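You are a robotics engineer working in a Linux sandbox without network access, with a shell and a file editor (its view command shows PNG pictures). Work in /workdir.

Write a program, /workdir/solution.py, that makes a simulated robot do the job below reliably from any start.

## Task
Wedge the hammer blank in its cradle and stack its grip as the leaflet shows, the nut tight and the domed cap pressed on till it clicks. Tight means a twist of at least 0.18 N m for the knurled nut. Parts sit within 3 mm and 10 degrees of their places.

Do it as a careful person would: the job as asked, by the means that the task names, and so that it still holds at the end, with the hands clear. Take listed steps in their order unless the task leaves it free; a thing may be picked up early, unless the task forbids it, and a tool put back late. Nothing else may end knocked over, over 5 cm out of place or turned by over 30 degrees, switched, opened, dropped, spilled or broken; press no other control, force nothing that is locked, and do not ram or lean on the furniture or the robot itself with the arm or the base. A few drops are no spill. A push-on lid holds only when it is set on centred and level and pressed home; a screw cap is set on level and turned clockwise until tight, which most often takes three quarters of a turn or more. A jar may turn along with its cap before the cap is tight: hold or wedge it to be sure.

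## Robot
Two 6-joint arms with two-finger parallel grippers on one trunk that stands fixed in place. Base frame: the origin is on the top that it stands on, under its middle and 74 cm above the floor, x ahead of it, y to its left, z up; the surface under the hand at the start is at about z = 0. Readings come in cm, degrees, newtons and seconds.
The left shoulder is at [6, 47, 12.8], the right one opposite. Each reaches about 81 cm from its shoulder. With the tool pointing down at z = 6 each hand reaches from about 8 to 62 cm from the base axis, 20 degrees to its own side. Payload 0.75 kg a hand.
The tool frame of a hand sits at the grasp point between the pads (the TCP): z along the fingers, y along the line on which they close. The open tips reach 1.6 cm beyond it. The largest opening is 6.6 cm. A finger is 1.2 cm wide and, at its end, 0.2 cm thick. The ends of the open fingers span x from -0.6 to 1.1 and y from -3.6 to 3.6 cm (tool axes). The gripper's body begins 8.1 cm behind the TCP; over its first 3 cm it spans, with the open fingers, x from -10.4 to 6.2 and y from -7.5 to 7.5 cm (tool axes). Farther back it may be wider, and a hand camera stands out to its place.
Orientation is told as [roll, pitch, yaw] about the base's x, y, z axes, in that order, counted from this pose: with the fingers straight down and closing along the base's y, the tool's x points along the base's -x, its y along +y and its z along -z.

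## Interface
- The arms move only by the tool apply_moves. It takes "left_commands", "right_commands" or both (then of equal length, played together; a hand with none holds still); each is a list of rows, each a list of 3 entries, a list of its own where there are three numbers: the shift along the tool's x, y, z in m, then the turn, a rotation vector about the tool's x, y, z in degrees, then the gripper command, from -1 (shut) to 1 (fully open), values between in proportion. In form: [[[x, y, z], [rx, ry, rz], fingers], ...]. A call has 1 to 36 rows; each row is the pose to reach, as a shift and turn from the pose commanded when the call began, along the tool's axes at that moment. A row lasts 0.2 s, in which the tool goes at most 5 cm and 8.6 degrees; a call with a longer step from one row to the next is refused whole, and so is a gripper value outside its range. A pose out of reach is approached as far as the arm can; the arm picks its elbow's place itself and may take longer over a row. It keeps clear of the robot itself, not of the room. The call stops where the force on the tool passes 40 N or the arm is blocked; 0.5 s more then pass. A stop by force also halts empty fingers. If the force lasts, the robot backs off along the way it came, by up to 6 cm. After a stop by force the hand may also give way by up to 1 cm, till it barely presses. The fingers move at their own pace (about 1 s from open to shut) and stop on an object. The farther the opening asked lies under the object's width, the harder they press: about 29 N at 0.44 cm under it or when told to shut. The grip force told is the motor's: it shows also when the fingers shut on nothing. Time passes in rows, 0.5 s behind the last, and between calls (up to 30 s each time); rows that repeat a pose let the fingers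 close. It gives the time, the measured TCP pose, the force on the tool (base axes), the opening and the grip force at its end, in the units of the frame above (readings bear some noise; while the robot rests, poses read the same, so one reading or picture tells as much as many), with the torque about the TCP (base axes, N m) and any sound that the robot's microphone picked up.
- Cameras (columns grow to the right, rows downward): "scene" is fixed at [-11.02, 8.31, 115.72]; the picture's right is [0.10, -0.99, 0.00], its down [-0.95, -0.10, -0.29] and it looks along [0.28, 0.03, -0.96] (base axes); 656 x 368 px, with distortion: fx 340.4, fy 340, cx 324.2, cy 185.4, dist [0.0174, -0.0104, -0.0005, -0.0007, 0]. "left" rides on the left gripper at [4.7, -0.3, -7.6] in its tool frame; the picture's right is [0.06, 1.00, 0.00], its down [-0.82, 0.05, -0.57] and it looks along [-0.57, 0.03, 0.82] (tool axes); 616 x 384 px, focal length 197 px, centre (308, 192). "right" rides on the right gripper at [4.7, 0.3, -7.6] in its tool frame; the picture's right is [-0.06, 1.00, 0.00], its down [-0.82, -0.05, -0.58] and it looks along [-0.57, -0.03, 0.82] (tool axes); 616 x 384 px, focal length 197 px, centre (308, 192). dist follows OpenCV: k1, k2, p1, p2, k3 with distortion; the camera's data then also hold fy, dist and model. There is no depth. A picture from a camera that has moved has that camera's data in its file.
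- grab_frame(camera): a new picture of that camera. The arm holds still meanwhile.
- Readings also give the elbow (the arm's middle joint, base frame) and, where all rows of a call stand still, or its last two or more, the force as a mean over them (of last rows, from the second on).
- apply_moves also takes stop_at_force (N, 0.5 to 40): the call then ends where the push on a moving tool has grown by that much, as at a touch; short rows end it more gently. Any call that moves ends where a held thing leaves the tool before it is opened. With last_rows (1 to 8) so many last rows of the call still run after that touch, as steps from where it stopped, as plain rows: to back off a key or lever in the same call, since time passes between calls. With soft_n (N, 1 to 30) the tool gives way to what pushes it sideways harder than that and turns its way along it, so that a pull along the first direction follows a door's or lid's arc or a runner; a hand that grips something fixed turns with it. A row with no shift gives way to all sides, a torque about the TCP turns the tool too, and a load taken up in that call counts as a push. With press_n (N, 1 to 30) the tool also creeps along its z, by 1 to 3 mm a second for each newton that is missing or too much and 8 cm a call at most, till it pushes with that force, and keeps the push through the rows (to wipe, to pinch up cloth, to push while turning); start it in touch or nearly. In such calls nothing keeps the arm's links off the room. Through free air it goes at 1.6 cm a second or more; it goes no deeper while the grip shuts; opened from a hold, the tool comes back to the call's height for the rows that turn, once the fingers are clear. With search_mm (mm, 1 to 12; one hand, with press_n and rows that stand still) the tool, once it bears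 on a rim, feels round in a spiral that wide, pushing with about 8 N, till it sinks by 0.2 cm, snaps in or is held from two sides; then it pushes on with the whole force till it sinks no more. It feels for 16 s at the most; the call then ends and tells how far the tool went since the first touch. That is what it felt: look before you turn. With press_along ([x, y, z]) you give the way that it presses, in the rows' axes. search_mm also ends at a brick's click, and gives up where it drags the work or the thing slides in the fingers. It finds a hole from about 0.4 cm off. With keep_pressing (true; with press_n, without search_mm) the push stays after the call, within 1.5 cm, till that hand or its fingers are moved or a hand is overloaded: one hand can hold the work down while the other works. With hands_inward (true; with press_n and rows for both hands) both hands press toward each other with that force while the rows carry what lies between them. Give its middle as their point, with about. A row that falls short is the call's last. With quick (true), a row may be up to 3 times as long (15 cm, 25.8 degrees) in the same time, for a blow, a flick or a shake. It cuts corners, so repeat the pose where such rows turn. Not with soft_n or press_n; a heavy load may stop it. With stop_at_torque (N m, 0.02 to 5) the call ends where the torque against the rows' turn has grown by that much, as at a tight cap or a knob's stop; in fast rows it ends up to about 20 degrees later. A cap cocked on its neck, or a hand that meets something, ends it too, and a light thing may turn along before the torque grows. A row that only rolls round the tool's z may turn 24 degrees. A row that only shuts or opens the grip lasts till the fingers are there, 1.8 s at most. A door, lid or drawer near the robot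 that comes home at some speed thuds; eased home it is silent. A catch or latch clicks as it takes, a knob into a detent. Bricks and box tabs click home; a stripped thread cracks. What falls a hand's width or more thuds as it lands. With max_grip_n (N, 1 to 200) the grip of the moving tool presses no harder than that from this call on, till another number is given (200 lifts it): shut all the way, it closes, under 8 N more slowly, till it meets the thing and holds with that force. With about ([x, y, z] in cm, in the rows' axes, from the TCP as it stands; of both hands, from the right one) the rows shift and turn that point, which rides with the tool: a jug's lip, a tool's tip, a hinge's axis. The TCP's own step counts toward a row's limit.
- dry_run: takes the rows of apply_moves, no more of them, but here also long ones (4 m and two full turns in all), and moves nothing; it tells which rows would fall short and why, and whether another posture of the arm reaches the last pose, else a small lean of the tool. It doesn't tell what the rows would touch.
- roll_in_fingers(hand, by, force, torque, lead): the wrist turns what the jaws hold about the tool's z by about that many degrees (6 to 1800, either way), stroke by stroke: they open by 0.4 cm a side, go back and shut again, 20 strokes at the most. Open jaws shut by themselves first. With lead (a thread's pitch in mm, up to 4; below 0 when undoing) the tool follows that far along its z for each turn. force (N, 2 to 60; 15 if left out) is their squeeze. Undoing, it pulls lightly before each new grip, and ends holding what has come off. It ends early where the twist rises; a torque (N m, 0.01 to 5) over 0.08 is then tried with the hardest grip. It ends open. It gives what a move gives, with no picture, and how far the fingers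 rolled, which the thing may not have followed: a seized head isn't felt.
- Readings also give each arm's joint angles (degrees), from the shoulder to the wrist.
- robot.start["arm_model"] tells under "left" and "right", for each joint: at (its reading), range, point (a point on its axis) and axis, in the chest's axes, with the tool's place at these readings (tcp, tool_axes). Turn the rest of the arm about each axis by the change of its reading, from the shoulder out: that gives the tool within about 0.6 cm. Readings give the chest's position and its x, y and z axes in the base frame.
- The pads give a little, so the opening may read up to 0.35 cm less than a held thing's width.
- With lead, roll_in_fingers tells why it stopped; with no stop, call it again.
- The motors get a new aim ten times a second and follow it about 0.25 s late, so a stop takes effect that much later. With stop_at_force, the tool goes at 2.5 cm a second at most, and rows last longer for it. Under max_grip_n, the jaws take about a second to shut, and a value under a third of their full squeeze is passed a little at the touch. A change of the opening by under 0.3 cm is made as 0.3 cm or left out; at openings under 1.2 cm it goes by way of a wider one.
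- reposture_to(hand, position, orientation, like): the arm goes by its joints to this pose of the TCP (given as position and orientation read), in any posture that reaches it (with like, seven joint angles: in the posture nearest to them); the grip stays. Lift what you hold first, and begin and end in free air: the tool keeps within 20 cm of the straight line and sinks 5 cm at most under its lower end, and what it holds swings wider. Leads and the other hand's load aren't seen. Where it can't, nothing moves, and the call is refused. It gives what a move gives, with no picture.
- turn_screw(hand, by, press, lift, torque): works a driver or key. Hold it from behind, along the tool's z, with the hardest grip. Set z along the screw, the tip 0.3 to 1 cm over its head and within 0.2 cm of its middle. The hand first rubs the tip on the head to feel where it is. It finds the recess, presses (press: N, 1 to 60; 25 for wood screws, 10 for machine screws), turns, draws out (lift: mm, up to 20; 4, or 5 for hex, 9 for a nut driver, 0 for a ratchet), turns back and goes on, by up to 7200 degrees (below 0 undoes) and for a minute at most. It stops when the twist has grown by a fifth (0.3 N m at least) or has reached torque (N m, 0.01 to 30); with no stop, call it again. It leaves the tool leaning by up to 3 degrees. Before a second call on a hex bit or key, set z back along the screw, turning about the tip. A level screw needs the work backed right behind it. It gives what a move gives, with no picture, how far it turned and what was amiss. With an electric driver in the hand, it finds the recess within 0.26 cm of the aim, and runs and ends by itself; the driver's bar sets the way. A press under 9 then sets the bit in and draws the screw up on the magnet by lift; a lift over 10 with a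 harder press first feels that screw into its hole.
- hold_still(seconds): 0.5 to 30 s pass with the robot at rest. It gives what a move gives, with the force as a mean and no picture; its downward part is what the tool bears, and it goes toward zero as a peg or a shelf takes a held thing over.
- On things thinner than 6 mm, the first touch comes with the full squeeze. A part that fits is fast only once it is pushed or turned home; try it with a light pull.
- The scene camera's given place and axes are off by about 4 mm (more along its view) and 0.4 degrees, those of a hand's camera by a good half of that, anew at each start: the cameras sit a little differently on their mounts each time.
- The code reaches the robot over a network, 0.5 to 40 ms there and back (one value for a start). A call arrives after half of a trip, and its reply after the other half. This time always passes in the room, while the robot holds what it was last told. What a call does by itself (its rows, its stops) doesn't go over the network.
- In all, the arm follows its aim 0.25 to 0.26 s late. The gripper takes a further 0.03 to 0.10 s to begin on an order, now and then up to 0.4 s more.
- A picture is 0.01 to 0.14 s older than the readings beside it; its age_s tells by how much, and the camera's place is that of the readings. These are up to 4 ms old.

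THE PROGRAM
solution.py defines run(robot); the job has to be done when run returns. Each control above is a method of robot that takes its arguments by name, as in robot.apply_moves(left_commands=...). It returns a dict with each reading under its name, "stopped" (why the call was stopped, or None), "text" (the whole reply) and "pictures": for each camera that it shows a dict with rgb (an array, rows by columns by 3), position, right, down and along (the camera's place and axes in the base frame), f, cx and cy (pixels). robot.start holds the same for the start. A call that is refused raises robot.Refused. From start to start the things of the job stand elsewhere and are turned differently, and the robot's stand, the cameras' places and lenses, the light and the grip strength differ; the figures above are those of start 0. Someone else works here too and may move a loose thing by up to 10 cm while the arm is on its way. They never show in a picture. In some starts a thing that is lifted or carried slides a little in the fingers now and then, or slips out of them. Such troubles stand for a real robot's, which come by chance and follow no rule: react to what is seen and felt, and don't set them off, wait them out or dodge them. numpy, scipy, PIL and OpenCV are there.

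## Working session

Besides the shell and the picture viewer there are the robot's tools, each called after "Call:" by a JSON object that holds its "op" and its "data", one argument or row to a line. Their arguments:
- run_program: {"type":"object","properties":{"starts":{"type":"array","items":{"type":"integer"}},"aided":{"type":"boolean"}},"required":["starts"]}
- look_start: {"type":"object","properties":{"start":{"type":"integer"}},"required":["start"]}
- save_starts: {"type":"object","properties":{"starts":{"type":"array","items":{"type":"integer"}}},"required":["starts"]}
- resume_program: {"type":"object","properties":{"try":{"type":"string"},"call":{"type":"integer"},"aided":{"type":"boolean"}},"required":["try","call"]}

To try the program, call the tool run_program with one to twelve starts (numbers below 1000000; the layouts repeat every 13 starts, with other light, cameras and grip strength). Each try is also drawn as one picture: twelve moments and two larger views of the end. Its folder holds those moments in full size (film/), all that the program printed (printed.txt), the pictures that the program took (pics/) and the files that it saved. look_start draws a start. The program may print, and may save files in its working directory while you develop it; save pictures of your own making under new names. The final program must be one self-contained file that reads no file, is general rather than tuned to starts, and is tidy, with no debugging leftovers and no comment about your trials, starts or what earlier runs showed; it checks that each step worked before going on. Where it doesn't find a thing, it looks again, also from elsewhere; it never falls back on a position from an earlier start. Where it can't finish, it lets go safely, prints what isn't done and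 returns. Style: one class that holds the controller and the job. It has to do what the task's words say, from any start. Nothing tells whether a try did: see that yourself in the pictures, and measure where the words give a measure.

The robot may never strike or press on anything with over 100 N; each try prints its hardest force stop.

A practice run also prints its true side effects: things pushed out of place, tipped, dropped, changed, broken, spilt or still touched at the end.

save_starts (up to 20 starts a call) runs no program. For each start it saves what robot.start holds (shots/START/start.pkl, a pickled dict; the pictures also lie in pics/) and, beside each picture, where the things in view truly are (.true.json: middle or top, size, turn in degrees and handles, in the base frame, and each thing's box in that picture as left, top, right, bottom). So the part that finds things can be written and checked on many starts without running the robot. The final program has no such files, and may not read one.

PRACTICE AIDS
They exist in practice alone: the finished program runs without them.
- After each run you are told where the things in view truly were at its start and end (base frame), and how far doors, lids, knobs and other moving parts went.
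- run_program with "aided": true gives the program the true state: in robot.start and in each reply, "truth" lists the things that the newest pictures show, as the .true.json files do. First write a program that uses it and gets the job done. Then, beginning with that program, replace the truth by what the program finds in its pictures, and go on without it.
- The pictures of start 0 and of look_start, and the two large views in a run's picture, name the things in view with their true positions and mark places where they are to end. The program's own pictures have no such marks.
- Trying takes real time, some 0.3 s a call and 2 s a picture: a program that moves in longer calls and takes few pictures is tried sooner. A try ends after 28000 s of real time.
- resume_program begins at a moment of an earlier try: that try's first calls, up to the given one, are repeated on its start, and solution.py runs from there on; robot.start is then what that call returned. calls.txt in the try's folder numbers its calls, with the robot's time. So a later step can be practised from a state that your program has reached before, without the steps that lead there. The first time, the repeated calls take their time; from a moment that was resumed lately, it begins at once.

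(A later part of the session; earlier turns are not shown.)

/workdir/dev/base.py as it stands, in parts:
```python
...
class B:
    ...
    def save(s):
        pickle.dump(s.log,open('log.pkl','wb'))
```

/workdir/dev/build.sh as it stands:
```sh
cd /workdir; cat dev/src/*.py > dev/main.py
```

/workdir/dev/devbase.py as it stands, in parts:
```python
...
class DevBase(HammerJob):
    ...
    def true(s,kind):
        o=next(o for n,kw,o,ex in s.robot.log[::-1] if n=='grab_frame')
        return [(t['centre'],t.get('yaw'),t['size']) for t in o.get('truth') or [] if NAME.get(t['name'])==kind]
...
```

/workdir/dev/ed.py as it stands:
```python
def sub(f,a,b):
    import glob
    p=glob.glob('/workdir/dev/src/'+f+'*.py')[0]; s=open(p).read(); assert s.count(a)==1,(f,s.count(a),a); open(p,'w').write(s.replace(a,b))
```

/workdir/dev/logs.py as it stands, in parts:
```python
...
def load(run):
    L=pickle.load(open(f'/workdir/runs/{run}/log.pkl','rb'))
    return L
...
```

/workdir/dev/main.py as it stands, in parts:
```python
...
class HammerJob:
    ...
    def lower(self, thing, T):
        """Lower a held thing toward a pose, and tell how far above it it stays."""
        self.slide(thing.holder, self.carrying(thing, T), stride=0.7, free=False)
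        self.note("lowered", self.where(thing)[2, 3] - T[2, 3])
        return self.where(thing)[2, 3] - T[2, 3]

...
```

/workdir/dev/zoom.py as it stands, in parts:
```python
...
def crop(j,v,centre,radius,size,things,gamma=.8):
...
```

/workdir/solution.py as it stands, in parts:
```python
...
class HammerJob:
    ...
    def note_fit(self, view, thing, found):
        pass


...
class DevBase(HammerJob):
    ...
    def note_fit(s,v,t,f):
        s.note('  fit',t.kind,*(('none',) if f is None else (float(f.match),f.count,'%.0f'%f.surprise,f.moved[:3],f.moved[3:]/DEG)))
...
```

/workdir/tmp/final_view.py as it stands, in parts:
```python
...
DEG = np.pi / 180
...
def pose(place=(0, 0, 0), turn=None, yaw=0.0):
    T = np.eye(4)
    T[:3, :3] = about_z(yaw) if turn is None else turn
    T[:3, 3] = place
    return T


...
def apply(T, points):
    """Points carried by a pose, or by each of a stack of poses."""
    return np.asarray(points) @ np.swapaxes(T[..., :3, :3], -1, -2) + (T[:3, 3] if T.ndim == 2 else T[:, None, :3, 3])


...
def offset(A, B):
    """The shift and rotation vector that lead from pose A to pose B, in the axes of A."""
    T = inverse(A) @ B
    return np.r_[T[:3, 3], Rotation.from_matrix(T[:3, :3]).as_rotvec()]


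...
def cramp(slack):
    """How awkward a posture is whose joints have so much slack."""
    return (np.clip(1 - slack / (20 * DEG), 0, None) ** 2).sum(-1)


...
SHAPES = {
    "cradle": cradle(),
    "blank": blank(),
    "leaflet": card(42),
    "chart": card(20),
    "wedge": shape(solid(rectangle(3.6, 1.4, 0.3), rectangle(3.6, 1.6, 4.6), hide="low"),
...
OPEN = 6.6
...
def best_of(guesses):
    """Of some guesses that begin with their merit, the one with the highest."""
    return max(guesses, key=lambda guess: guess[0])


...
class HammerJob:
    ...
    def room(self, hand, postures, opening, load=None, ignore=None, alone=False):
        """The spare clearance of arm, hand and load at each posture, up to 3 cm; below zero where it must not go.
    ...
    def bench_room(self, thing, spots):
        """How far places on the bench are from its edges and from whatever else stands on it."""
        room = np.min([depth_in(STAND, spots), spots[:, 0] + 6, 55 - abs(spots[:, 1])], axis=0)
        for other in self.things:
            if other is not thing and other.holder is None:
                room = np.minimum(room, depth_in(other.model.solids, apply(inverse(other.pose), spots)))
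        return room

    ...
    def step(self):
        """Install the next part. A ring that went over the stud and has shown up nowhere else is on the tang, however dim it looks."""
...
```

```bash
cd /workdir && sed -n 1570,1868p tmp/final_view.py; echo ......; sed -n 1937,2016p tmp/final_view.py
```

```text
        eye = self.camera(view)[:3, 3]
        for other in self.things:
            loose = other.kind in self.todo and other.holder is None and not other.placed
            if other not in (thing, base) and (other.kind == "cradle" or loose and np.linalg.norm(other.pose[:3, 3] - eye) < 25):
                self.observe(view, other, 0.6)
        return view, found

    def recognise(self, view, thing):
        """Whether a close view bears out what kind of small part a thing is, and which way up it lies."""
        self.things.remove(thing)
        merits, _ = self.rate([view], apply(thing.pose, thing.model.middle) * (1, 1, 0))
        own = self.appraise(view, thing.kind, thing.pose, askew(0.07, 1))[0]
        self.things.append(thing)
        return own > max(merits[KINDS.index(kind)] for kind in self.todo if kind != "blank") - 1.5

    def approach(self, thing, trip):
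        """Bring the hand to its grasp, looking twice on the last stretch."""
        hand, grasp = trip.hand, trip.grasp
        self.put(thing, trip.start, lying(0.3, 5) if upright(trip.start) else askew(0.25, 4))
        self.pass_through(hand, trip.way)
        for left in (1.4, 0):
            view, found = self.check(hand, thing)
            if not found or left and thing.kind in KINDS and not aloft(thing.kind, thing.pose) and not self.recognise(view, thing):
                self.close_views.append(view)
                raise Setback(f"the {thing.kind} is not where it was")
            goal = backed(thing.pose @ grasp.pose, left)
            self.slide(hand, goal)
            if self.tool(hand)[2, 3] > goal[2, 3] + 0.5 and not left:
                self.slide(hand, backed(goal, 3))
                raise Setback(f"the fingers met something beside the {thing.kind}")
            self.settle(hand, goal, (0.15, 0.15, 0.3 if left else 0.06), tries=2)
        self.close_views = []

    def drag(self, thing, trip):
        """Press the fingertips lightly into a ring's hole and draw it along."""
        pressed = raised(thing.pose @ trip.grasp.pose, -0.85)
        self.slide(trip.hand, *[pressed] * 5, shifted(pressed, trip.end[:3, 3] - trip.start[:3, 3]), stride=0.4, free=False)
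        self.put(thing, trip.end, lying(1, 30))
        self.slide(trip.hand, backed(self.tool(trip.hand), 3))
        raise Setback(f"the {thing.kind} had to be drawn clear first")

    def take(self, thing, trip):
        """Close the fingers on a thing and lift it."""
        hand, grasp = trip.hand, trip.grasp
        self.set_jaws(hand, 0)
        if not (SHAPES[thing.kind].size[1] if thing.kind in GRIP else grasp.width) - 0.45 < self.opening(hand) < grasp.width + 0.25:
            self.set_jaws(hand, grasp.opening)
            raise Setback(f"the fingers did not close on the {thing.kind}")
        inside, thing.lay = inverse(self.tool(hand)) @ thing.pose, thing.pose
        pinched = apply(inside @ grasp.pose, PAD)
        self.put(thing, shifted(inside, (0, -pinched[1], 0)), doubt(0.2, 0.1, 0.15, 2, 3, 3), hand)
        self.slide(hand, raised(backed(self.tool(hand), 3), 0.7))
        if not self.check(hand, thing)[1]:
            raise Setback(f"the {thing.kind} is not in the fingers")

    def make_way(self, hand):
        """Send the other arm home."""
        other = HANDS[hand == "left"]
        if np.linalg.norm(self.tool(other)[:3, 3] - HOME[other][:3, 3]) > 3:
            self.travel(other, HOME[other])

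    def carrying(self, thing, T):
        """The tool pose that gives a held thing a pose."""
        return T @ inverse(thing.pose)

    def let_go(self, thing, T, spread, placed=True):
        hand, thing.placed = thing.holder, placed
        self.put(thing, T, spread)
        self.set_jaws(hand, self.opening(hand) + 0.15 + release(thing.kind))

    def set_down(self, thing, T):
        """Set a held thing on the bench."""
        hand = thing.holder
        self.travel(hand, self.carrying(thing, raised(T, 3)))
        self.check(hand, thing)
        if self.slide(hand, self.carrying(thing, raised(T, 0.5)), stride=0.5, stop_at_force=TOUCH):
            self.slide(hand, self.carrying(thing, raised(T, -0.05)), stride=0.3, free=False, stop_at_force=TOUCH)
        now = self.where(thing)
        self.let_go(thing, *((level(now), lying(0.3, 4)) if upright(T) else (now, askew(0.3, 6))), placed=False)
        thing.rested, self.threaded = True, False
        self.slide(hand, raised(self.tool(hand), 6.5 if thing.kind == "blank" else 3.5))

    def place_aside(self, thing):
        """A pose in which a held thing can be set on the bench: upright, or else as or where it lay."""
        hand, spots = thing.holder, self.free_spots(thing)
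        spots = spots[np.argsort(np.linalg.norm(spots - (20, 20 * SIDE[hand], 0), axis=1))][:20]
        for rest in (np.eye(4), to_origin(thing.kind, thing.lay) @ thing.lay):
            ends = [pose(spot, yaw=yaw * DEG) @ rest for spot, yaw in product(spots, range(0, 360, 30))]
            ends = [T for T in ends if self.bench_room(thing, apply(T, thing.model.cloud)).min() > 1]
            if upright(rest) == upright(thing.lay):
                ends.append(thing.lay)
            strains = [self.strain(hand, self.carrying(thing, raised(T, 0.2)), 3.5, self.opening(hand) + 0.7) for T in ends]
            if np.isfinite(min(strains, default=np.inf)):
                return ends[np.argmin(strains)]
        raise Setback(f"there is no place to set the {thing.kind} down")

    def empty_hand(self, hand):
        """Set aside what the hand still holds, and open it."""
        thing = self.held(hand)
        if thing is not None:
            self.set_jaws(hand, 0)
        if thing is not None and self.opening(hand) < 0.3:
            self.forget(thing)
        elif thing is not None:
            self.withdraw(hand)
            self.check(hand, thing)
            self.set_down(thing, self.place_aside(thing))
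        if self.jaws[hand] == 0 and self.opening(hand) > 0.3:
            self.set_jaws(hand, self.opening(hand) + 0.85)

    # ------------------------------------------------------------ fitting the parts

    def check_pair(self, thing, base):
        """Look how a held thing and its counterpart stand to each other."""
        self.loosen(base, doubt(0.04, 0.04, 0.02, 0.1, 0.1, 0.3) if base.kind == "blank" else lying(0.05, 0.1))
        self.loosen(thing, doubt(0.1, 0.03, 0.1, 0.5, 1.5, 1))
        if not self.check(thing.holder, thing, base)[1]:
            raise Setback(f"the {thing.kind} or the {base.kind} is not as expected")
        if base.kind == "blank" and self.off_axis(apply(base.pose, (0, 0, STUD_Z))) > LEAN:
            raise Setback("the blank leans")

    def off_axis(self, point):
        """How far a point is from the upright line through the middle of the cradle's pocket."""
        return np.linalg.norm(apply(inverse(self.the("cradle").pose), point)[:2])

    def straighten(self, base):
        """Take a blank that leans in the cradle by its tip and set it upright."""
        ways = self.ways_to_take(base, [base.pose], grasps("blank", "right"))
        if not ways:
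            raise Setback("no hand reaches the leaning blank")
        hand, grasp = ways[0].hand, ways[0].grasp
        seat = min(same_poses("blank", self.seat("blank")), key=lambda T: np.linalg.norm(offset(T, base.pose)))
        self.make_way(hand)
        self.jaws[hand] = grasp.opening
        self.travel(hand, backed(base.pose @ grasp.pose, grasp.rise))
        self.check(hand, base)
        self.settle(hand, backed(base.pose @ grasp.pose, 1.5), 0.25, tries=3)
        self.settle(hand, base.pose @ grasp.pose, 0.2, tries=3)
        self.set_jaws(hand, 0)
        self.slide(hand, raised(between(base.pose, seat, 1.15) @ grasp.pose, -0.4), seat @ grasp.pose, stride=0.3, free=False)
        self.put(base, seat, doubt(0.07, 0.07, 0.05, 0.3, 0.3, 0.5))
        self.set_jaws(hand, grasp.opening)
        raise Setback("the blank had to be set upright first")

    def enter(self, thing, base, mouth, depth, slack, rub):
        """Lower a held thing so far past the mouth of its counterpart, rubbing it round lightly where it bears on the rim.

        Later tries aim a little nearer to the camera or farther off, which is what a picture tells least.
        """
        hand = thing.holder
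        sight = ((self.tool(hand) @ self.mount[hand])[:3, 2] @ (base.pose @ mouth)[:3, :3]) * (1, 1, 0)

        def tool_at(*place):
            return self.carrying(thing, base.pose @ mouth @ pose(place + aside * sight))

        def reached():
            return offset(base.pose @ mouth, self.where(thing))[:3] - aside * sight

        def sinks():
            if reached()[2] < -0.2:
                self.slide(hand, tool_at(0, 0, -depth), stride=0.3, free=False)
            return reached()[2] < 0.35 - depth

        for aside in (0, 0, 0.3, -0.3, 0, 0.5, -0.5, 0):
            self.slide(hand, tool_at(0, 0, 0.4))
            self.check_pair(thing, base)
            self.settle(hand, tool_at(0, 0, 0.3), (*slack, 0.2), thing.pose[:3, 3], tries=3)
            self.slide(hand, tool_at(0, 0, -0.55), stride=0.3, free=False)
            if reached()[2] < -0.33 and sinks():
                return
            (x, y, z), shares = reached(), np.linspace(0, 1, 22)
            angles = np.arctan2(-y, -x) + 4 * np.pi * shares
            circle = np.c_[np.cos(angles), np.sin(angles)] * rub * np.minimum(1, 4 * np.minimum(shares + 0.1, 1 - shares))[:, None]
            self.drive(hand, [self.posture(hand, tool_at(a - 0.7 * x, b, min(z - 0.3, -0.5) - 0.15 * share))
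                              for (a, b), share in zip(circle, shares)], False)
            if sinks():
                return
        raise Setback(f"the {thing.kind} does not go onto the {base.kind}")

    def lower(self, thing, T):
        """Lower a held thing toward a pose, and tell how far above it it stays."""
        self.slide(thing.holder, self.carrying(thing, T), stride=0.7, free=False)
        return self.where(thing)[2, 3] - T[2, 3]

    def fit_blank(self, blank, berth):
        """The end of the head that suits the arm dips into the pocket and slides against its wall; then the blank is set upright."""
        hand, cradle = blank.holder, self.the("cradle")
        turn = pose(yaw=heading(inverse(cradle.pose) @ berth))

        def leaning(end, x, y, z, roll, pitch):
            corner, lean = pose((4.25 * end, -1.3, 0)), nudge(doubt(x * end, y, RIM_Z + z, roll, pitch * end, 0))
            return self.carrying(blank, cradle.pose @ corner @ lean @ inverse(corner) @ turn)

        postures = np.array([self.posture(hand, leaning(end, -0.4, 0.05, 0.8, 3, 7)) for end in (1, -1)])
        end = (1, -1)[np.argmin(cramp(joint_slack(postures)) - self.room(hand, postures, self.opening(hand)).clip(None, 1))]
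        tool_at, corner = partial(leaning, end), (4.25 * end, -1.3, 0)
        self.travel(hand, tool_at(-0.4, 0.05, 1.3, 3, 7))
        for _ in range(5):
            self.check_pair(blank, cradle)
            self.settle(hand, tool_at(-0.4, 0.05, 0.3, 3, 7), 0.15, apply(blank.pose @ inverse(turn), corner), tries=4)
            self.slide(hand, tool_at(-0.4, 0.05, -0.75, 3, 7), tool_at(0.2, -0.1, -0.85, 2, 7),
                       tool_at(0.3, -0.1, -1.1, 1, 5), tool_at(0.25, -0.05, -1.5, 0, 2.5), stride=0.25, free=False)
            self.check_pair(blank, cradle)
            if self.where(blank)[2, 3] < RIM_Z - 0.5:
                break
            self.slide(hand, tool_at(0, 0, 0.3, 1, 1), tool_at(-0.4, 0.05, 1.3, 3, 7), stride=0.5)
        else:
            raise Setback("the head does not go into the pocket")
        seat = self.seat("blank") @ turn
        if self.lower(blank, raised(seat, -0.3)) > 1:
            raise Setback("the head sticks in the pocket")
        self.let_go(blank, seat, doubt(0.07, 0.07, 0.02, 0.1, 0.1, 0.4))
        self.slide(hand, raised(self.tool(hand), 6.5), stride=1.5)

    def fit_wedge(self, wedge, berth):
        """Push the wedge down its notch to the floor."""
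        hand, cradle = wedge.holder, self.the("cradle")
        mouth = pose((0, NOTCH_Y, RIM_Z), yaw=heading(inverse(cradle.pose) @ berth))
        self.travel(hand, self.carrying(wedge, raised(cradle.pose @ mouth, 1.5)))
        self.enter(wedge, cradle, mouth, 0.65, (0.1, 0.1), (0.25, 0.25))
        seat = raised(cradle.pose @ mouth, FLOOR_Z - RIM_Z)
        self.lower(wedge, raised(seat, -1.2))
        self.slide(hand, self.tool(hand), free=False)
        self.check_pair(wedge, cradle)
        if self.where(wedge)[2, 3] > seat[2, 3] + PROUD:
            raise Setback("the wedge sticks in its notch")
        self.let_go(wedge, seat, doubt(0.07, 0.07, 0.1, 1, 1, 1))
        self.slide(hand, backed(self.tool(hand), 3.5))

    def over_stud(self, thing, berth, slack, rub):
        """Slip a held thing over the tip of the stud, and tell its seat on the stack."""
        hand, blank = thing.holder, self.the("blank")
        turn = pose(yaw=heading(inverse(blank.pose) @ berth))
        mouth = raised(turn, STUD_Z)
        self.travel(hand, self.carrying(thing, raised(blank.pose @ mouth @ pose(PEEK), 1.5)))
        self.check_pair(thing, blank)
        lowest = raised(blank.pose @ turn, max(stack_height(self.stack), DROP_Z) + 0.3)
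        if self.room(hand, self.posture(hand, self.carrying(thing, lowest)), self.opening(hand))[0] < -0.3:
            raise Setback(f"the {thing.kind} has slid too far in the fingers")
        self.settle(hand, self.carrying(thing, raised(blank.pose @ mouth @ pose(PEEK), 1.5)), 0.5, tries=2)
        self.slide(hand, self.carrying(thing, raised(blank.pose @ mouth, 1.4)))
        self.threaded = thing.kind in GRIP
        self.enter(thing, blank, mouth, 0.75 if thing.kind == "cap" else 1, slack, rub)
        return self.seat(thing.kind) @ turn

    def fit_ring(self, ring, berth):
        hand = ring.holder
        seat = self.over_stud(ring, berth, (0.2, 0.08), (0.1, 0.42))
        goal = raised(seat, max(0.1, DROP_Z - stack_height(self.stack)))
        left = self.lower(ring, goal)
        for extra in (0.5, 1.1):
            if left > 0.25:
                left = self.lower(ring, raised(goal, -extra)) - extra
        if left > np.clip(TANG_Z + FLOOR_Z - goal[2, 3] - 0.5, 0.4, 1.5):
            raise Setback(f"the {ring.kind} sticks on the tang")
        self.let_go(ring, seat, doubt(0.07, 0.05, 0.1, 1, 1, 3))
        self.slide(hand, raised(self.tool(hand), STUD_Z + FLOOR_Z + 1.8 - self.tool(hand)[2, 3]), stride=2)

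    def fit_nut(self, nut, berth):
        """Set the nut on its thread and start it."""
        hand = nut.holder
        seat = self.over_stud(nut, berth, (0.08, 0.08), (0.28, 0.38))
        if self.lower(nut, raised(seat, THREAD - 0.35)) > 0.9:
            raise Setback("the nut sticks on the stud")
        self.roll(hand, min(self.joints(hand)[5] / DEG + 120, STROKE), stop_at_torque=0.12)
        self.let_go(nut, raised(seat, THREAD), doubt(0.04, 0.04, 0.1, 0.5, 0.5, 1))

    def fit_cap(self, cap, berth):
        """Set the cap on the stud and push, a little harder each time, till it clicks."""
        hand = cap.holder
        seat = self.over_stud(cap, berth, (0.07, 0.07), (0.28, 0.38))
        for depth in (0.6, 1.3, 1.8, 2.3):
            self.lower(cap, raised(seat, -depth))
            if self.clicked:
                break
        self.slide(hand, self.tool(hand), free=False)
        self.let_go(cap, raised(seat, 0.2), doubt(0.05, 0.05, 0.15, 1, 1, 1))
        self.slide(hand, raised(self.tool(hand), 3))

    # ------------------------------------------------------------ making the parts fast

    def come_over(self, thing):
        """Bring a hand over a placed thing, unless one is there already, and tell which."""
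        hand = min(HANDS, key=lambda hand: np.linalg.norm(self.tool(hand)[:3, 3] - thing.pose[:3, 3]))
        if np.linalg.norm(self.tool(hand)[:2, 3] - thing.pose[:2, 3]) < 8:
            return hand
        ways = self.ways_to_fit(thing)
        if not ways:
            raise Setback(f"no hand reaches the {thing.kind}")
        way = ways[0]
        T = way.berth @ way.grasp.pose
        self.make_way(way.hand)
        self.jaws[way.hand] = way.grasp.release
        self.travel(way.hand, raised(T, 3.5 if thing.kind == "wedge" else STUD_Z + FLOOR_Z + 3 - T[2, 3]))
        return way.hand

    def grip_nut(self, hand, nut, angle):
        """Turn the open hand back to an angle, take the nut about its axis and tell how far it still has to run."""
        self.roll(hand, angle)
......
    # ------------------------------------------------------------ the whole job

    def bring(self, thing):
        """Carry a part to its place, by way of the bench where no one grasp suits both ends."""
        for _ in range(4):
            trip = self.plan_trip(thing)
            try:
                self.approach(thing, trip)
                (self.drag if trip.goal == "room" else self.take)(thing, trip)
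                if trip.goal == "berth":
                    return getattr(self, "fit_ring" if thing.kind in GRIP else "fit_" + thing.kind)(thing, trip.end)
                self.set_down(thing, trip.end)
            except Setback:
                self.tried += [(trip.hand, self.posture(trip.hand, T @ trip.grasp.pose)) for T in (trip.start, trip.end)]
                raise
        raise Setback(f"the {thing.kind} gets no nearer to its place")

    def install(self, kind):
        """Fit a part of some kind, make it fast and see that it sits."""
        thing = max((thing for thing in self.things if thing.kind == kind), default=None,
                    key=lambda thing: (thing.placed, not upright(thing.pose), -np.linalg.norm((thing.pose - self.seat(kind))[:3, 3])))
        if thing is None:
            raise Setback(f"the {kind} was not found")
        if not thing.placed:
            self.threaded = False
            self.bring(thing)
        hand = self.come_over(thing)
        if kind == "nut":
            self.tighten(hand, thing)
        elif kind == "cap" and not self.clicked:
            self.press(hand, thing)
        self.confirm(hand, thing)

    def seated(self, kind):
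        return [thing for thing in self.things if thing.kind == kind and thing.placed]

    def step(self):
        """Install the next part. A ring that went over the stud and has shown up nowhere else is on the tang, however dim it looks."""
        kind, base = self.todo[0], self.the("blank")
        if kind != "blank" and self.off_axis(apply(base.pose, (0, 0, STUD_Z))) > LEAN:
            self.straighten(base)
        if not (self.threaded and (self.seated(kind) or kind in self.missing())):
            self.install(kind)
        if kind in RINGS:
            self.stack += (kind,)
            base.model = blank(self.stack)
            for thing in self.seated(kind):
                self.forget(thing)
        self.todo.pop(0)
        self.tried, self.threaded = [], False

    def run(self):
        surveyed = False
        while self.todo and self.setbacks < PATIENCE:
            try:
                if not surveyed:
                    for hand in HANDS:
                        self.empty_hand(hand)
                    self.survey()
                self.step()
                self.setbacks, surveyed = 0, True
            except Exception as setback:
                print(f"Setback: {setback}.")
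                self.setbacks, surveyed = self.setbacks + 1, False
        self.retire()
        print("Not done: fitting " + ", ".join(self.todo) + "." if self.todo else "The hammer is done.")

    def retire(self):
        """Let go and take both hands clear."""
        for hand in HANDS:
            try:
                self.empty_hand(hand)
                self.withdraw(hand)
                self.travel(hand, HOME[hand])
            except Exception as setback:
                print(f"The {hand} hand stays where it is: {setback}.")


def run(robot):
    HammerJob(robot).run()
```

```bash
cd /workdir && ls shots | sort -n | tr '\n' ' '; ls shots/1 shots/1/pics; awk 'length>140{print FILENAME": "FNR": "length}' dev/src/*.py; ls runs | tail -5; ls runs/061* | head; cat dev/final.py
```

```text
0 1 2 3 4 5 6 7 8 9 10 11 12 shots/1:
pics
start.pkl

shots/1/pics:
000_left.json
000_left.png
000_left.true.json
000_right.json
000_right.png
000_right.true.json
000_scene.json
000_scene.png
000_scene.true.json
dev/src/a_geometry.py: 434: 144
dev/src/d_finding.py: 219: 145
dev/src/e_motion.py: 109: 143
dev/src/f_plan.py: 27: 144
dev/src/f_plan.py: 121: 141
061_start156
061_start157
061_start158
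061_start159
061_start160
runs/061_start150:
calls.txt
cp_00blank_29.pkl
cp_01wedge_48.pkl
cp_02guard_75.pkl
cp_03horn_102.pkl
cp_04fiber_127.pkl
cp_05leather_155.pkl
cp_06leather_180.pkl
cp_07bone_206.pkl
import re,subprocess,sys
subprocess.run(['sh','dev/build.sh'])
s=open('dev/main.py').read()
s=s.replace('''            if self.reply.get("heard"):
                self.note("HEARD", self.reply["heard"])
''','')
s=re.sub(r'\n    def note\w*\(self[^\n]*\n        pass\n','',s)
s=re.sub(r'^ *self\.note\w*\(.*\n','',s,flags=re.M)
s=s.rstrip('\n')+'\n\n\ndef run(robot):\n    HammerJob(robot).run()\n'
assert 'note' not in s and 'self.true' not in s
open(sys.argv[1] if len(sys.argv)>1 else 'solution.py','w').write(s)
compile(s,'x','exec'); print('final',s.count('\n'),'lines')
```

```bash
cd /workdir && python - <<'E'
import json,glob
from PIL import Image
t=json.load(open('shots/1/pics/000_scene.true.json'))
print(type(t), (list(t)[:30] if isinstance(t,dict) else [x.get('name') for x in t]))
x=t if isinstance(t,list) else t.get('things',t)
for e in (x if isinstance(x,list) else [dict(name=k,**v) if isinstance(v,dict) else v for k,v in x.items()]):
    if 'leaf' in str(e).lower() or 'chart' in str(e).lower(): print(e)
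E
ls runs/061_start150/pics | head -20
```

```text
<class 'dict'> ['time_s', 'things']
000_left.json
000_left.png
000_right.json
000_right.png
000_scene.json
000_scene.png
003_left.json
003_left.png
008_right.json
008_right.png
011_right.json
011_right.png
014_right.json
014_right.png
017_right.json
017_right.png
019_right.json
019_right.png
022_right.json
022_right.png
```

```bash
cd /workdir && python - <<'E'
import json,glob
from PIL import Image
t=json.load(open('shots/1/pics/000_scene.true.json'))['things']
for e in t: print(e)
ims=[Image.open(f'shots/{k}/pics/000_scene.png').convert('RGB') for k in range(13)]
W=Image.new('RGB',(3*656,5*200))
for k,im in enumerate(ims): W.paste(im.crop((0,40,656,240)),((k%3)*656,(k//3)*200))
W.save('tmp/a.png')
E
```

```text
{'name': 'forged hammer blank', 'centre': [34.4, 19.9, 9.4], 'size': [8.5, 2.6, 18.8], 'yaw': -107.0, 'tilt': 0, 'foot_top_z': [0.0, 18.8], 'box': [233, 79, 258, 124]}
{'name': 'oak wedge', 'centre': [19.0, -22.1, 2.3], 'size': [3.6, 1.6, 4.6], 'yaw': -70.0, 'tilt': 0, 'foot_top_z': [0.0, 4.6], 'box': [349, 197, 362, 207]}
{'name': 'brass guard', 'centre': [2.0, -26.2, 0.4], 'size': [4.0, 3.0, 0.8], 'yaw': -84.0, 'tilt': 0, 'foot_top_z': [0.0, 0.8], 'box': [340, 259, 355, 270]}
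{'name': 'horn spacer', 'centre': [12.4, 10.2, 0.5], 'size': [3.2, 2.6, 1.0], 'yaw': -86.0, 'tilt': 0, 'foot_top_z': [0.0, 1.0], 'box': [239, 181, 250, 190]}
{'name': 'fiber spacer', 'centre': [27.5, -25.6, 0.4], 'size': [3.2, 2.6, 0.8], 'yaw': -128.0, 'tilt': 0, 'foot_top_z': [0.0, 0.8], 'box': [371, 177, 380, 188]}
{'name': 'leather washer', 'centre': [28.9, 24.5, 0.6], 'size': [3.4, 2.7, 1.1], 'yaw': -84.0, 'tilt': 0, 'foot_top_z': [0.0, 1.1], 'box': [220, 119, 231, 128]}
{'name': 'leather washer', 'centre': [7.4, -21.9, 0.6], 'size': [3.4, 2.7, 1.1], 'yaw': -70.0, 'tilt': 0, 'foot_top_z': [0.0, 1.1], 'box': [334, 235, 346, 246]}
{'name': 'bone ring', 'centre': [1.0, 26.6, 0.6], 'size': [3.6, 2.9, 1.2], 'yaw': -62.0, 'tilt': 0, 'foot_top_z': [0.0, 1.2], 'box': [169, 194, 183, 206]}
{'name': 'leather washer', 'centre': [24.5, -35.7, 0.6], 'size': [3.4, 2.7, 1.1], 'yaw': -76.0, 'tilt': 0, 'foot_top_z': [0.0, 1.1], 'box': [399, 198, 411, 209]}
{'name': 'leather washer', 'centre': [4.8, 10.4, 0.6], 'size': [3.4, 2.7, 1.1], 'yaw': -107.0, 'tilt': 0, 'foot_top_z': [0.0, 1.1], 'box': [226, 202, 239, 214]}
{'name': 'fiber spacer', 'centre': [16.4, 32.6, 0.4], 'size': [3.2, 2.6, 0.8], 'yaw': -93.0, 'tilt': 0, 'foot_top_z': [0.0, 0.8], 'box': [177, 144, 189, 154]}
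{'name': 'horn spacer', 'centre': [7.0, -27.9, 0.5], 'size': [3.2, 2.6, 1.0], 'yaw': -77.0, 'tilt': 0, 'foot_top_z': [0.0, 1.0], 'box': [353, 245, 366, 254]}
{'name': 'steel pommel', 'centre': [22.5, 28.7, 0.5], 'size': [4.0, 3.2, 1.0], 'yaw': -65.0, 'tilt': 0, 'foot_top_z': [0.0, 1.0], 'box': [197, 131, 211, 141]}
{'name': 'knurled nut', 'centre': [13.2, -21.8, 0.6], 'size': [2.7, 2.7, 1.2], 'yaw': -116.0, 'tilt': 0, 'foot_top_z': [0.0, 1.2], 'box': [342, 216, 352, 226]}
{'name': 'domed cap', 'centre': [29.3, -21.0, 0.8], 'size': [1.6, 1.6, 1.6], 'yaw': -110.0, 'tilt': 0, 'foot_top_z': [0.0, 1.6], 'box': [360, 169, 366, 175]}
{'name': 'mug', 'centre': [49.0, -49.5, 4.8], 'size': [11.6, 7.8, 9.5], 'yaw': -99.0, 'tilt': 0, 'foot_top_z': [0.0, 9.5], 'handles': [[48.2, -54.8, 5.6]], 'box': [454, 123, 497, 157]}
```

View /workdir/tmp/a.png

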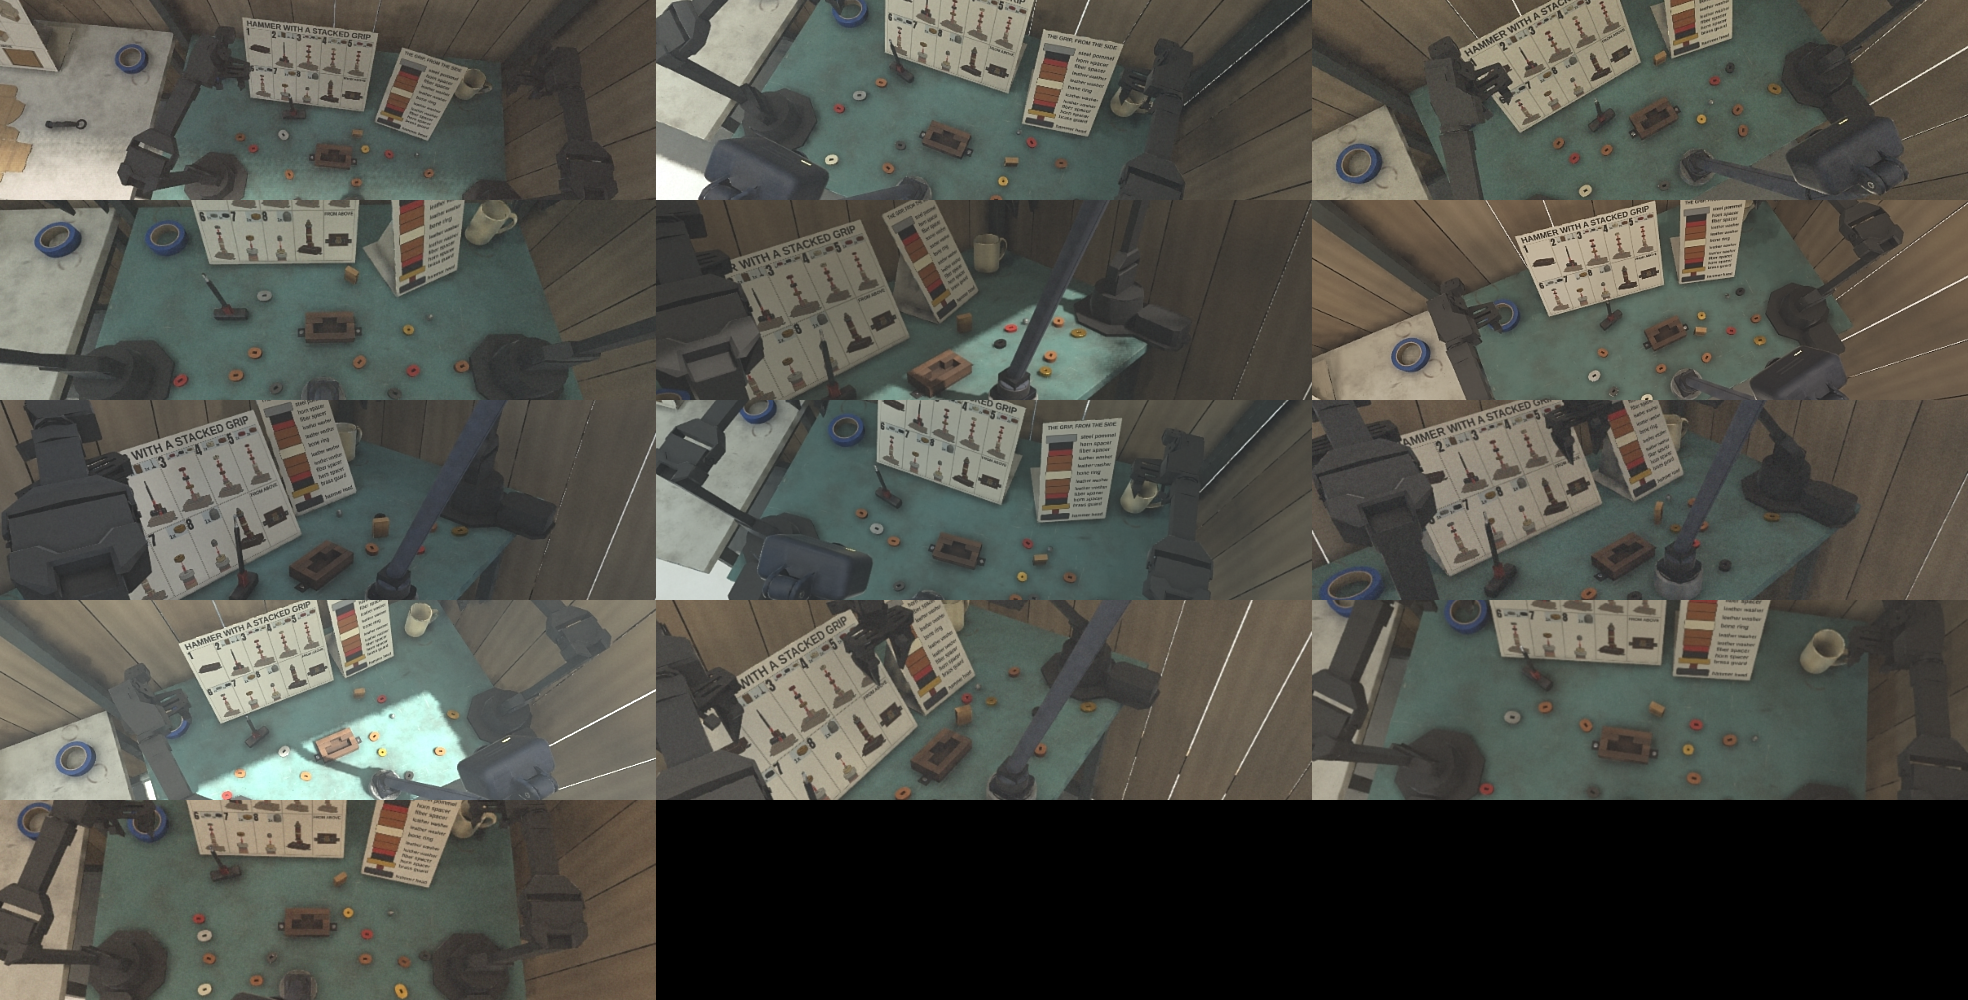

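```bash
cd /workdir && sed -n 434p dev/src/a_geometry.py; sed -n 219p dev/src/d_finding.py; sed -n 109p dev/src/e_motion.py; sed -n '27p;121p' dev/src/f_plan.py; tail -5 dev/src/c_filter.py | cat -A | cut -c1-100; head -3 dev/src/d_finding.py | cat -A | cut -c1-100; cat dev/build.sh; cat dev/ed.py
```

```text
        tilts = (-45, -35, -25, -12, 0, 12, 25, 35, 45, 55) if loose else {"nut": (0,), "cap": (0, 10, 20)}.get(kind, (-20, -10, 0, 10, 20, 30))
            return best_of((merit + 5 * min(self.bench_room(None, apply(T, SHAPES[kind].cloud)).min() + 0.2, 0), T, views) for merit, T in rated)
        return {hand + "_commands": [[(step[:3] / 100).tolist(), (step[3:] / DEG).tolist(), 2 * self.jaws[hand] / OPEN - 1] for step in steps]}
        return cramp(slack) + 0.3 * np.clip(1 - spare.min() / 0.3, 0, 1) + 0.15 * (3 - spare[-1]) + 0.4 * failures + (squeeze > 0) + 8 * squeeze
            gain = 0.4 * min(room[-1], 6) + 3 * abs(shift @ thing.pose[:3, 2]) - 0.06 * np.hypot(end[0, 3] - 18, max(abs(end[1, 3]) - 20, 0))
            other.pose = other.pose @ nudge(change[other.slot:other.slot + 6])$
$
    def note_fit(self, view, thing, found):$
        pass$
$
$
    # ------------------------------------------------------------ finding things$
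$
cd /workdir; cat dev/src/*.py > dev/main.py
def sub(f,a,b):
    import glob
    p=glob.glob('/workdir/dev/src/'+f+'*.py')[0]; s=open(p).read(); assert s.count(a)==1,(f,s.count(a),a); open(p,'w').write(s.replace(a,b))
```

```bash
cd /workdir && python - <<'E'
import sys; sys.path.insert(0,'/workdir/dev')
from ed import sub
sub('a_','''        tilts = (-45, -35, -25, -12, 0, 12, 25, 35, 45, 55) if loose else {"nut": (0,), "cap": (0, 10, 20)}.get(kind, (-20, -10, 0, 10, 20, 30))
''','''        fitting = {"nut": (0,), "cap": (0, 10, 20)}.get(kind, (-20, -10, 0, 10, 20, 30))
        tilts = (-45, -35, -25, -12, 0, 12, 25, 35, 45, 55) if loose else fitting
''')
sub('d_','''            return best_of((merit + 5 * min(self.bench_room(None, apply(T, SHAPES[kind].cloud)).min() + 0.2, 0), T, views) for merit, T in rated)
''','''            return best_of((merit + 5 * min(self.bench_room(None, apply(T, SHAPES[kind].cloud)).min() + 0.2, 0), T, views)
                           for merit, T in rated)
''')
sub('e_','''        steps = [offset(self.command[hand], T) for T in aims]
        return {hand + "_commands": [[(step[:3] / 100).tolist(), (step[3:] / DEG).tolist(), 2 * self.jaws[hand] / OPEN - 1] for step in steps]}
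''','''        steps, grip = [offset(self.command[hand], T) for T in aims], 2 * self.jaws[hand] / OPEN - 1
        return {hand + "_commands": [[(step[:3] / 100).tolist(), (step[3:] / DEG).tolist(), grip] for step in steps]}
''')
sub('f_','''        return cramp(slack) + 0.3 * np.clip(1 - spare.min() / 0.3, 0, 1) + 0.15 * (3 - spare[-1]) + 0.4 * failures + (squeeze > 0) + 8 * squeeze
''','''        tightness = 0.3 * np.clip(1 - spare.min() / 0.3, 0, 1) + 0.15 * (3 - spare[-1]) + (squeeze > 0) + 8 * squeeze
        return cramp(slack) + tightness + 0.4 * failures
''')
sub('f_','''            gain = 0.4 * min(room[-1], 6) + 3 * abs(shift @ thing.pose[:3, 2]) - 0.06 * np.hypot(end[0, 3] - 18, max(abs(end[1, 3]) - 20, 0))
''','''            remote = np.hypot(end[0, 3] - 18, max(abs(end[1, 3]) - 20, 0))
            gain = 0.4 * min(room[-1], 6) + 3 * abs(shift @ thing.pose[:3, 2]) - 0.06 * remote
''')
sub('c_','''    def note_fit(self, view, thing, found):
        pass

''','''    def note_fit(self, view, thing, found):
        pass
''')
sub('h_','np.linspace(0.225, 0.19, 28)','np.linspace(1.25 * TIGHT, TIGHT, 36)')
sub('a_','''STROKE = 155 ''','''TIGHT = 0.18                            # the twist of a tight nut, in N m
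STROKE = 155 ''')
E
python dev/final.py && diff tmp/final_view.py solution.py; awk 'length>140' solution.py; python -m pyflakes solution.py 2>&1 | head; grep -n -i "truth\|open(\|aided\|start " solution.py
```

```text
final 2020 lines
357a358
> TIGHT = 0.18                            # the twist of a tight nut, in N m
434c435,436
<         tilts = (-45, -35, -25, -12, 0, 12, 25, 35, 45, 55) if loose else {"nut": (0,), "cap": (0, 10, 20)}.get(kind, (-20, -10, 0, 10, 20, 30))
---
>         fitting = {"nut": (0,), "cap": (0, 10, 20)}.get(kind, (-20, -10, 0, 10, 20, 30))
>         tilts = (-45, -35, -25, -12, 0, 12, 25, 35, 45, 55) if loose else fitting
867d868
< 
1081c1082,1083
<             return best_of((merit + 5 * min(self.bench_room(None, apply(T, SHAPES[kind].cloud)).min() + 0.2, 0), T, views) for merit, T in rated)
---
>             return best_of((merit + 5 * min(self.bench_room(None, apply(T, SHAPES[kind].cloud)).min() + 0.2, 0), T, views)
>                            for merit, T in rated)
1263,1264c1265,1266
<         steps = [offset(self.command[hand], T) for T in aims]
<         return {hand + "_commands": [[(step[:3] / 100).tolist(), (step[3:] / DEG).tolist(), 2 * self.jaws[hand] / OPEN - 1] for step in steps]}
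---
>         steps, grip = [offset(self.command[hand], T) for T in aims], 2 * self.jaws[hand] / OPEN - 1
>         return {hand + "_commands": [[(step[:3] / 100).tolist(), (step[3:] / DEG).tolist(), grip] for step in steps]}
1432c1434,1435
<         return cramp(slack) + 0.3 * np.clip(1 - spare.min() / 0.3, 0, 1) + 0.15 * (3 - spare[-1]) + 0.4 * failures + (squeeze > 0) + 8 * squeeze
---
>         tightness = 0.3 * np.clip(1 - spare.min() / 0.3, 0, 1) + 0.15 * (3 - spare[-1]) + (squeeze > 0) + 8 * squeeze
>         return cramp(slack) + tightness + 0.4 * failures
1526c1529,1530
<             gain = 0.4 * min(room[-1], 6) + 3 * abs(shift @ thing.pose[:3, 2]) - 0.06 * np.hypot(end[0, 3] - 18, max(abs(end[1, 3]) - 20, 0))
---
>             remote = np.hypot(end[0, 3] - 18, max(abs(end[1, 3]) - 20, 0))
>             gain = 0.4 * min(room[-1], 6) + 3 * abs(shift @ thing.pose[:3, 2]) - 0.06 * remote
1901c1905
<         for twist in np.linspace(0.225, 0.19, 28):
---
>         for twist in np.linspace(1.25 * TIGHT, TIGHT, 36):
python3.13: No module named pyflakes
639:    """Shares of a way, row by row, that start and end gently and gain at most 1 / rows in a row."""
735:        """Start afresh with a thing's pose: in the base frame, or in the tool frame of the hand that holds it."""
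969:            _, start = best_rectangle(covered, (1 - covered) * (weights.sum(0) > 0), 8.5, 2.8, allowed, np.arange(0, 180, 5) * DEG)
972:            poses = [level(fitted(view, start @ pose(yaw=yaw * DEG) @ rest, 0.8)[1] @ inverse(rest)) @ rest
1140:        """Start afresh with all the parts that are not fitted yet; True if each was found."""
1330:            postures += list(start + np.outer(eased(rows), end - start))
1483:        for way, start in product(fits[:60], same_poses(thing.kind, thing.pose)):
1532:                strain = self.strain(way.hand, way.start @ way.grasp.pose, DRAG, 0, thing, lambda T, far: shifted(T, far * shift))
1558:            trip.way = self.way_in(trip.hand, trip.start @ trip.grasp.pose, trip.grasp.rise)
1833:        """Set the nut on its thread and start it."""
```

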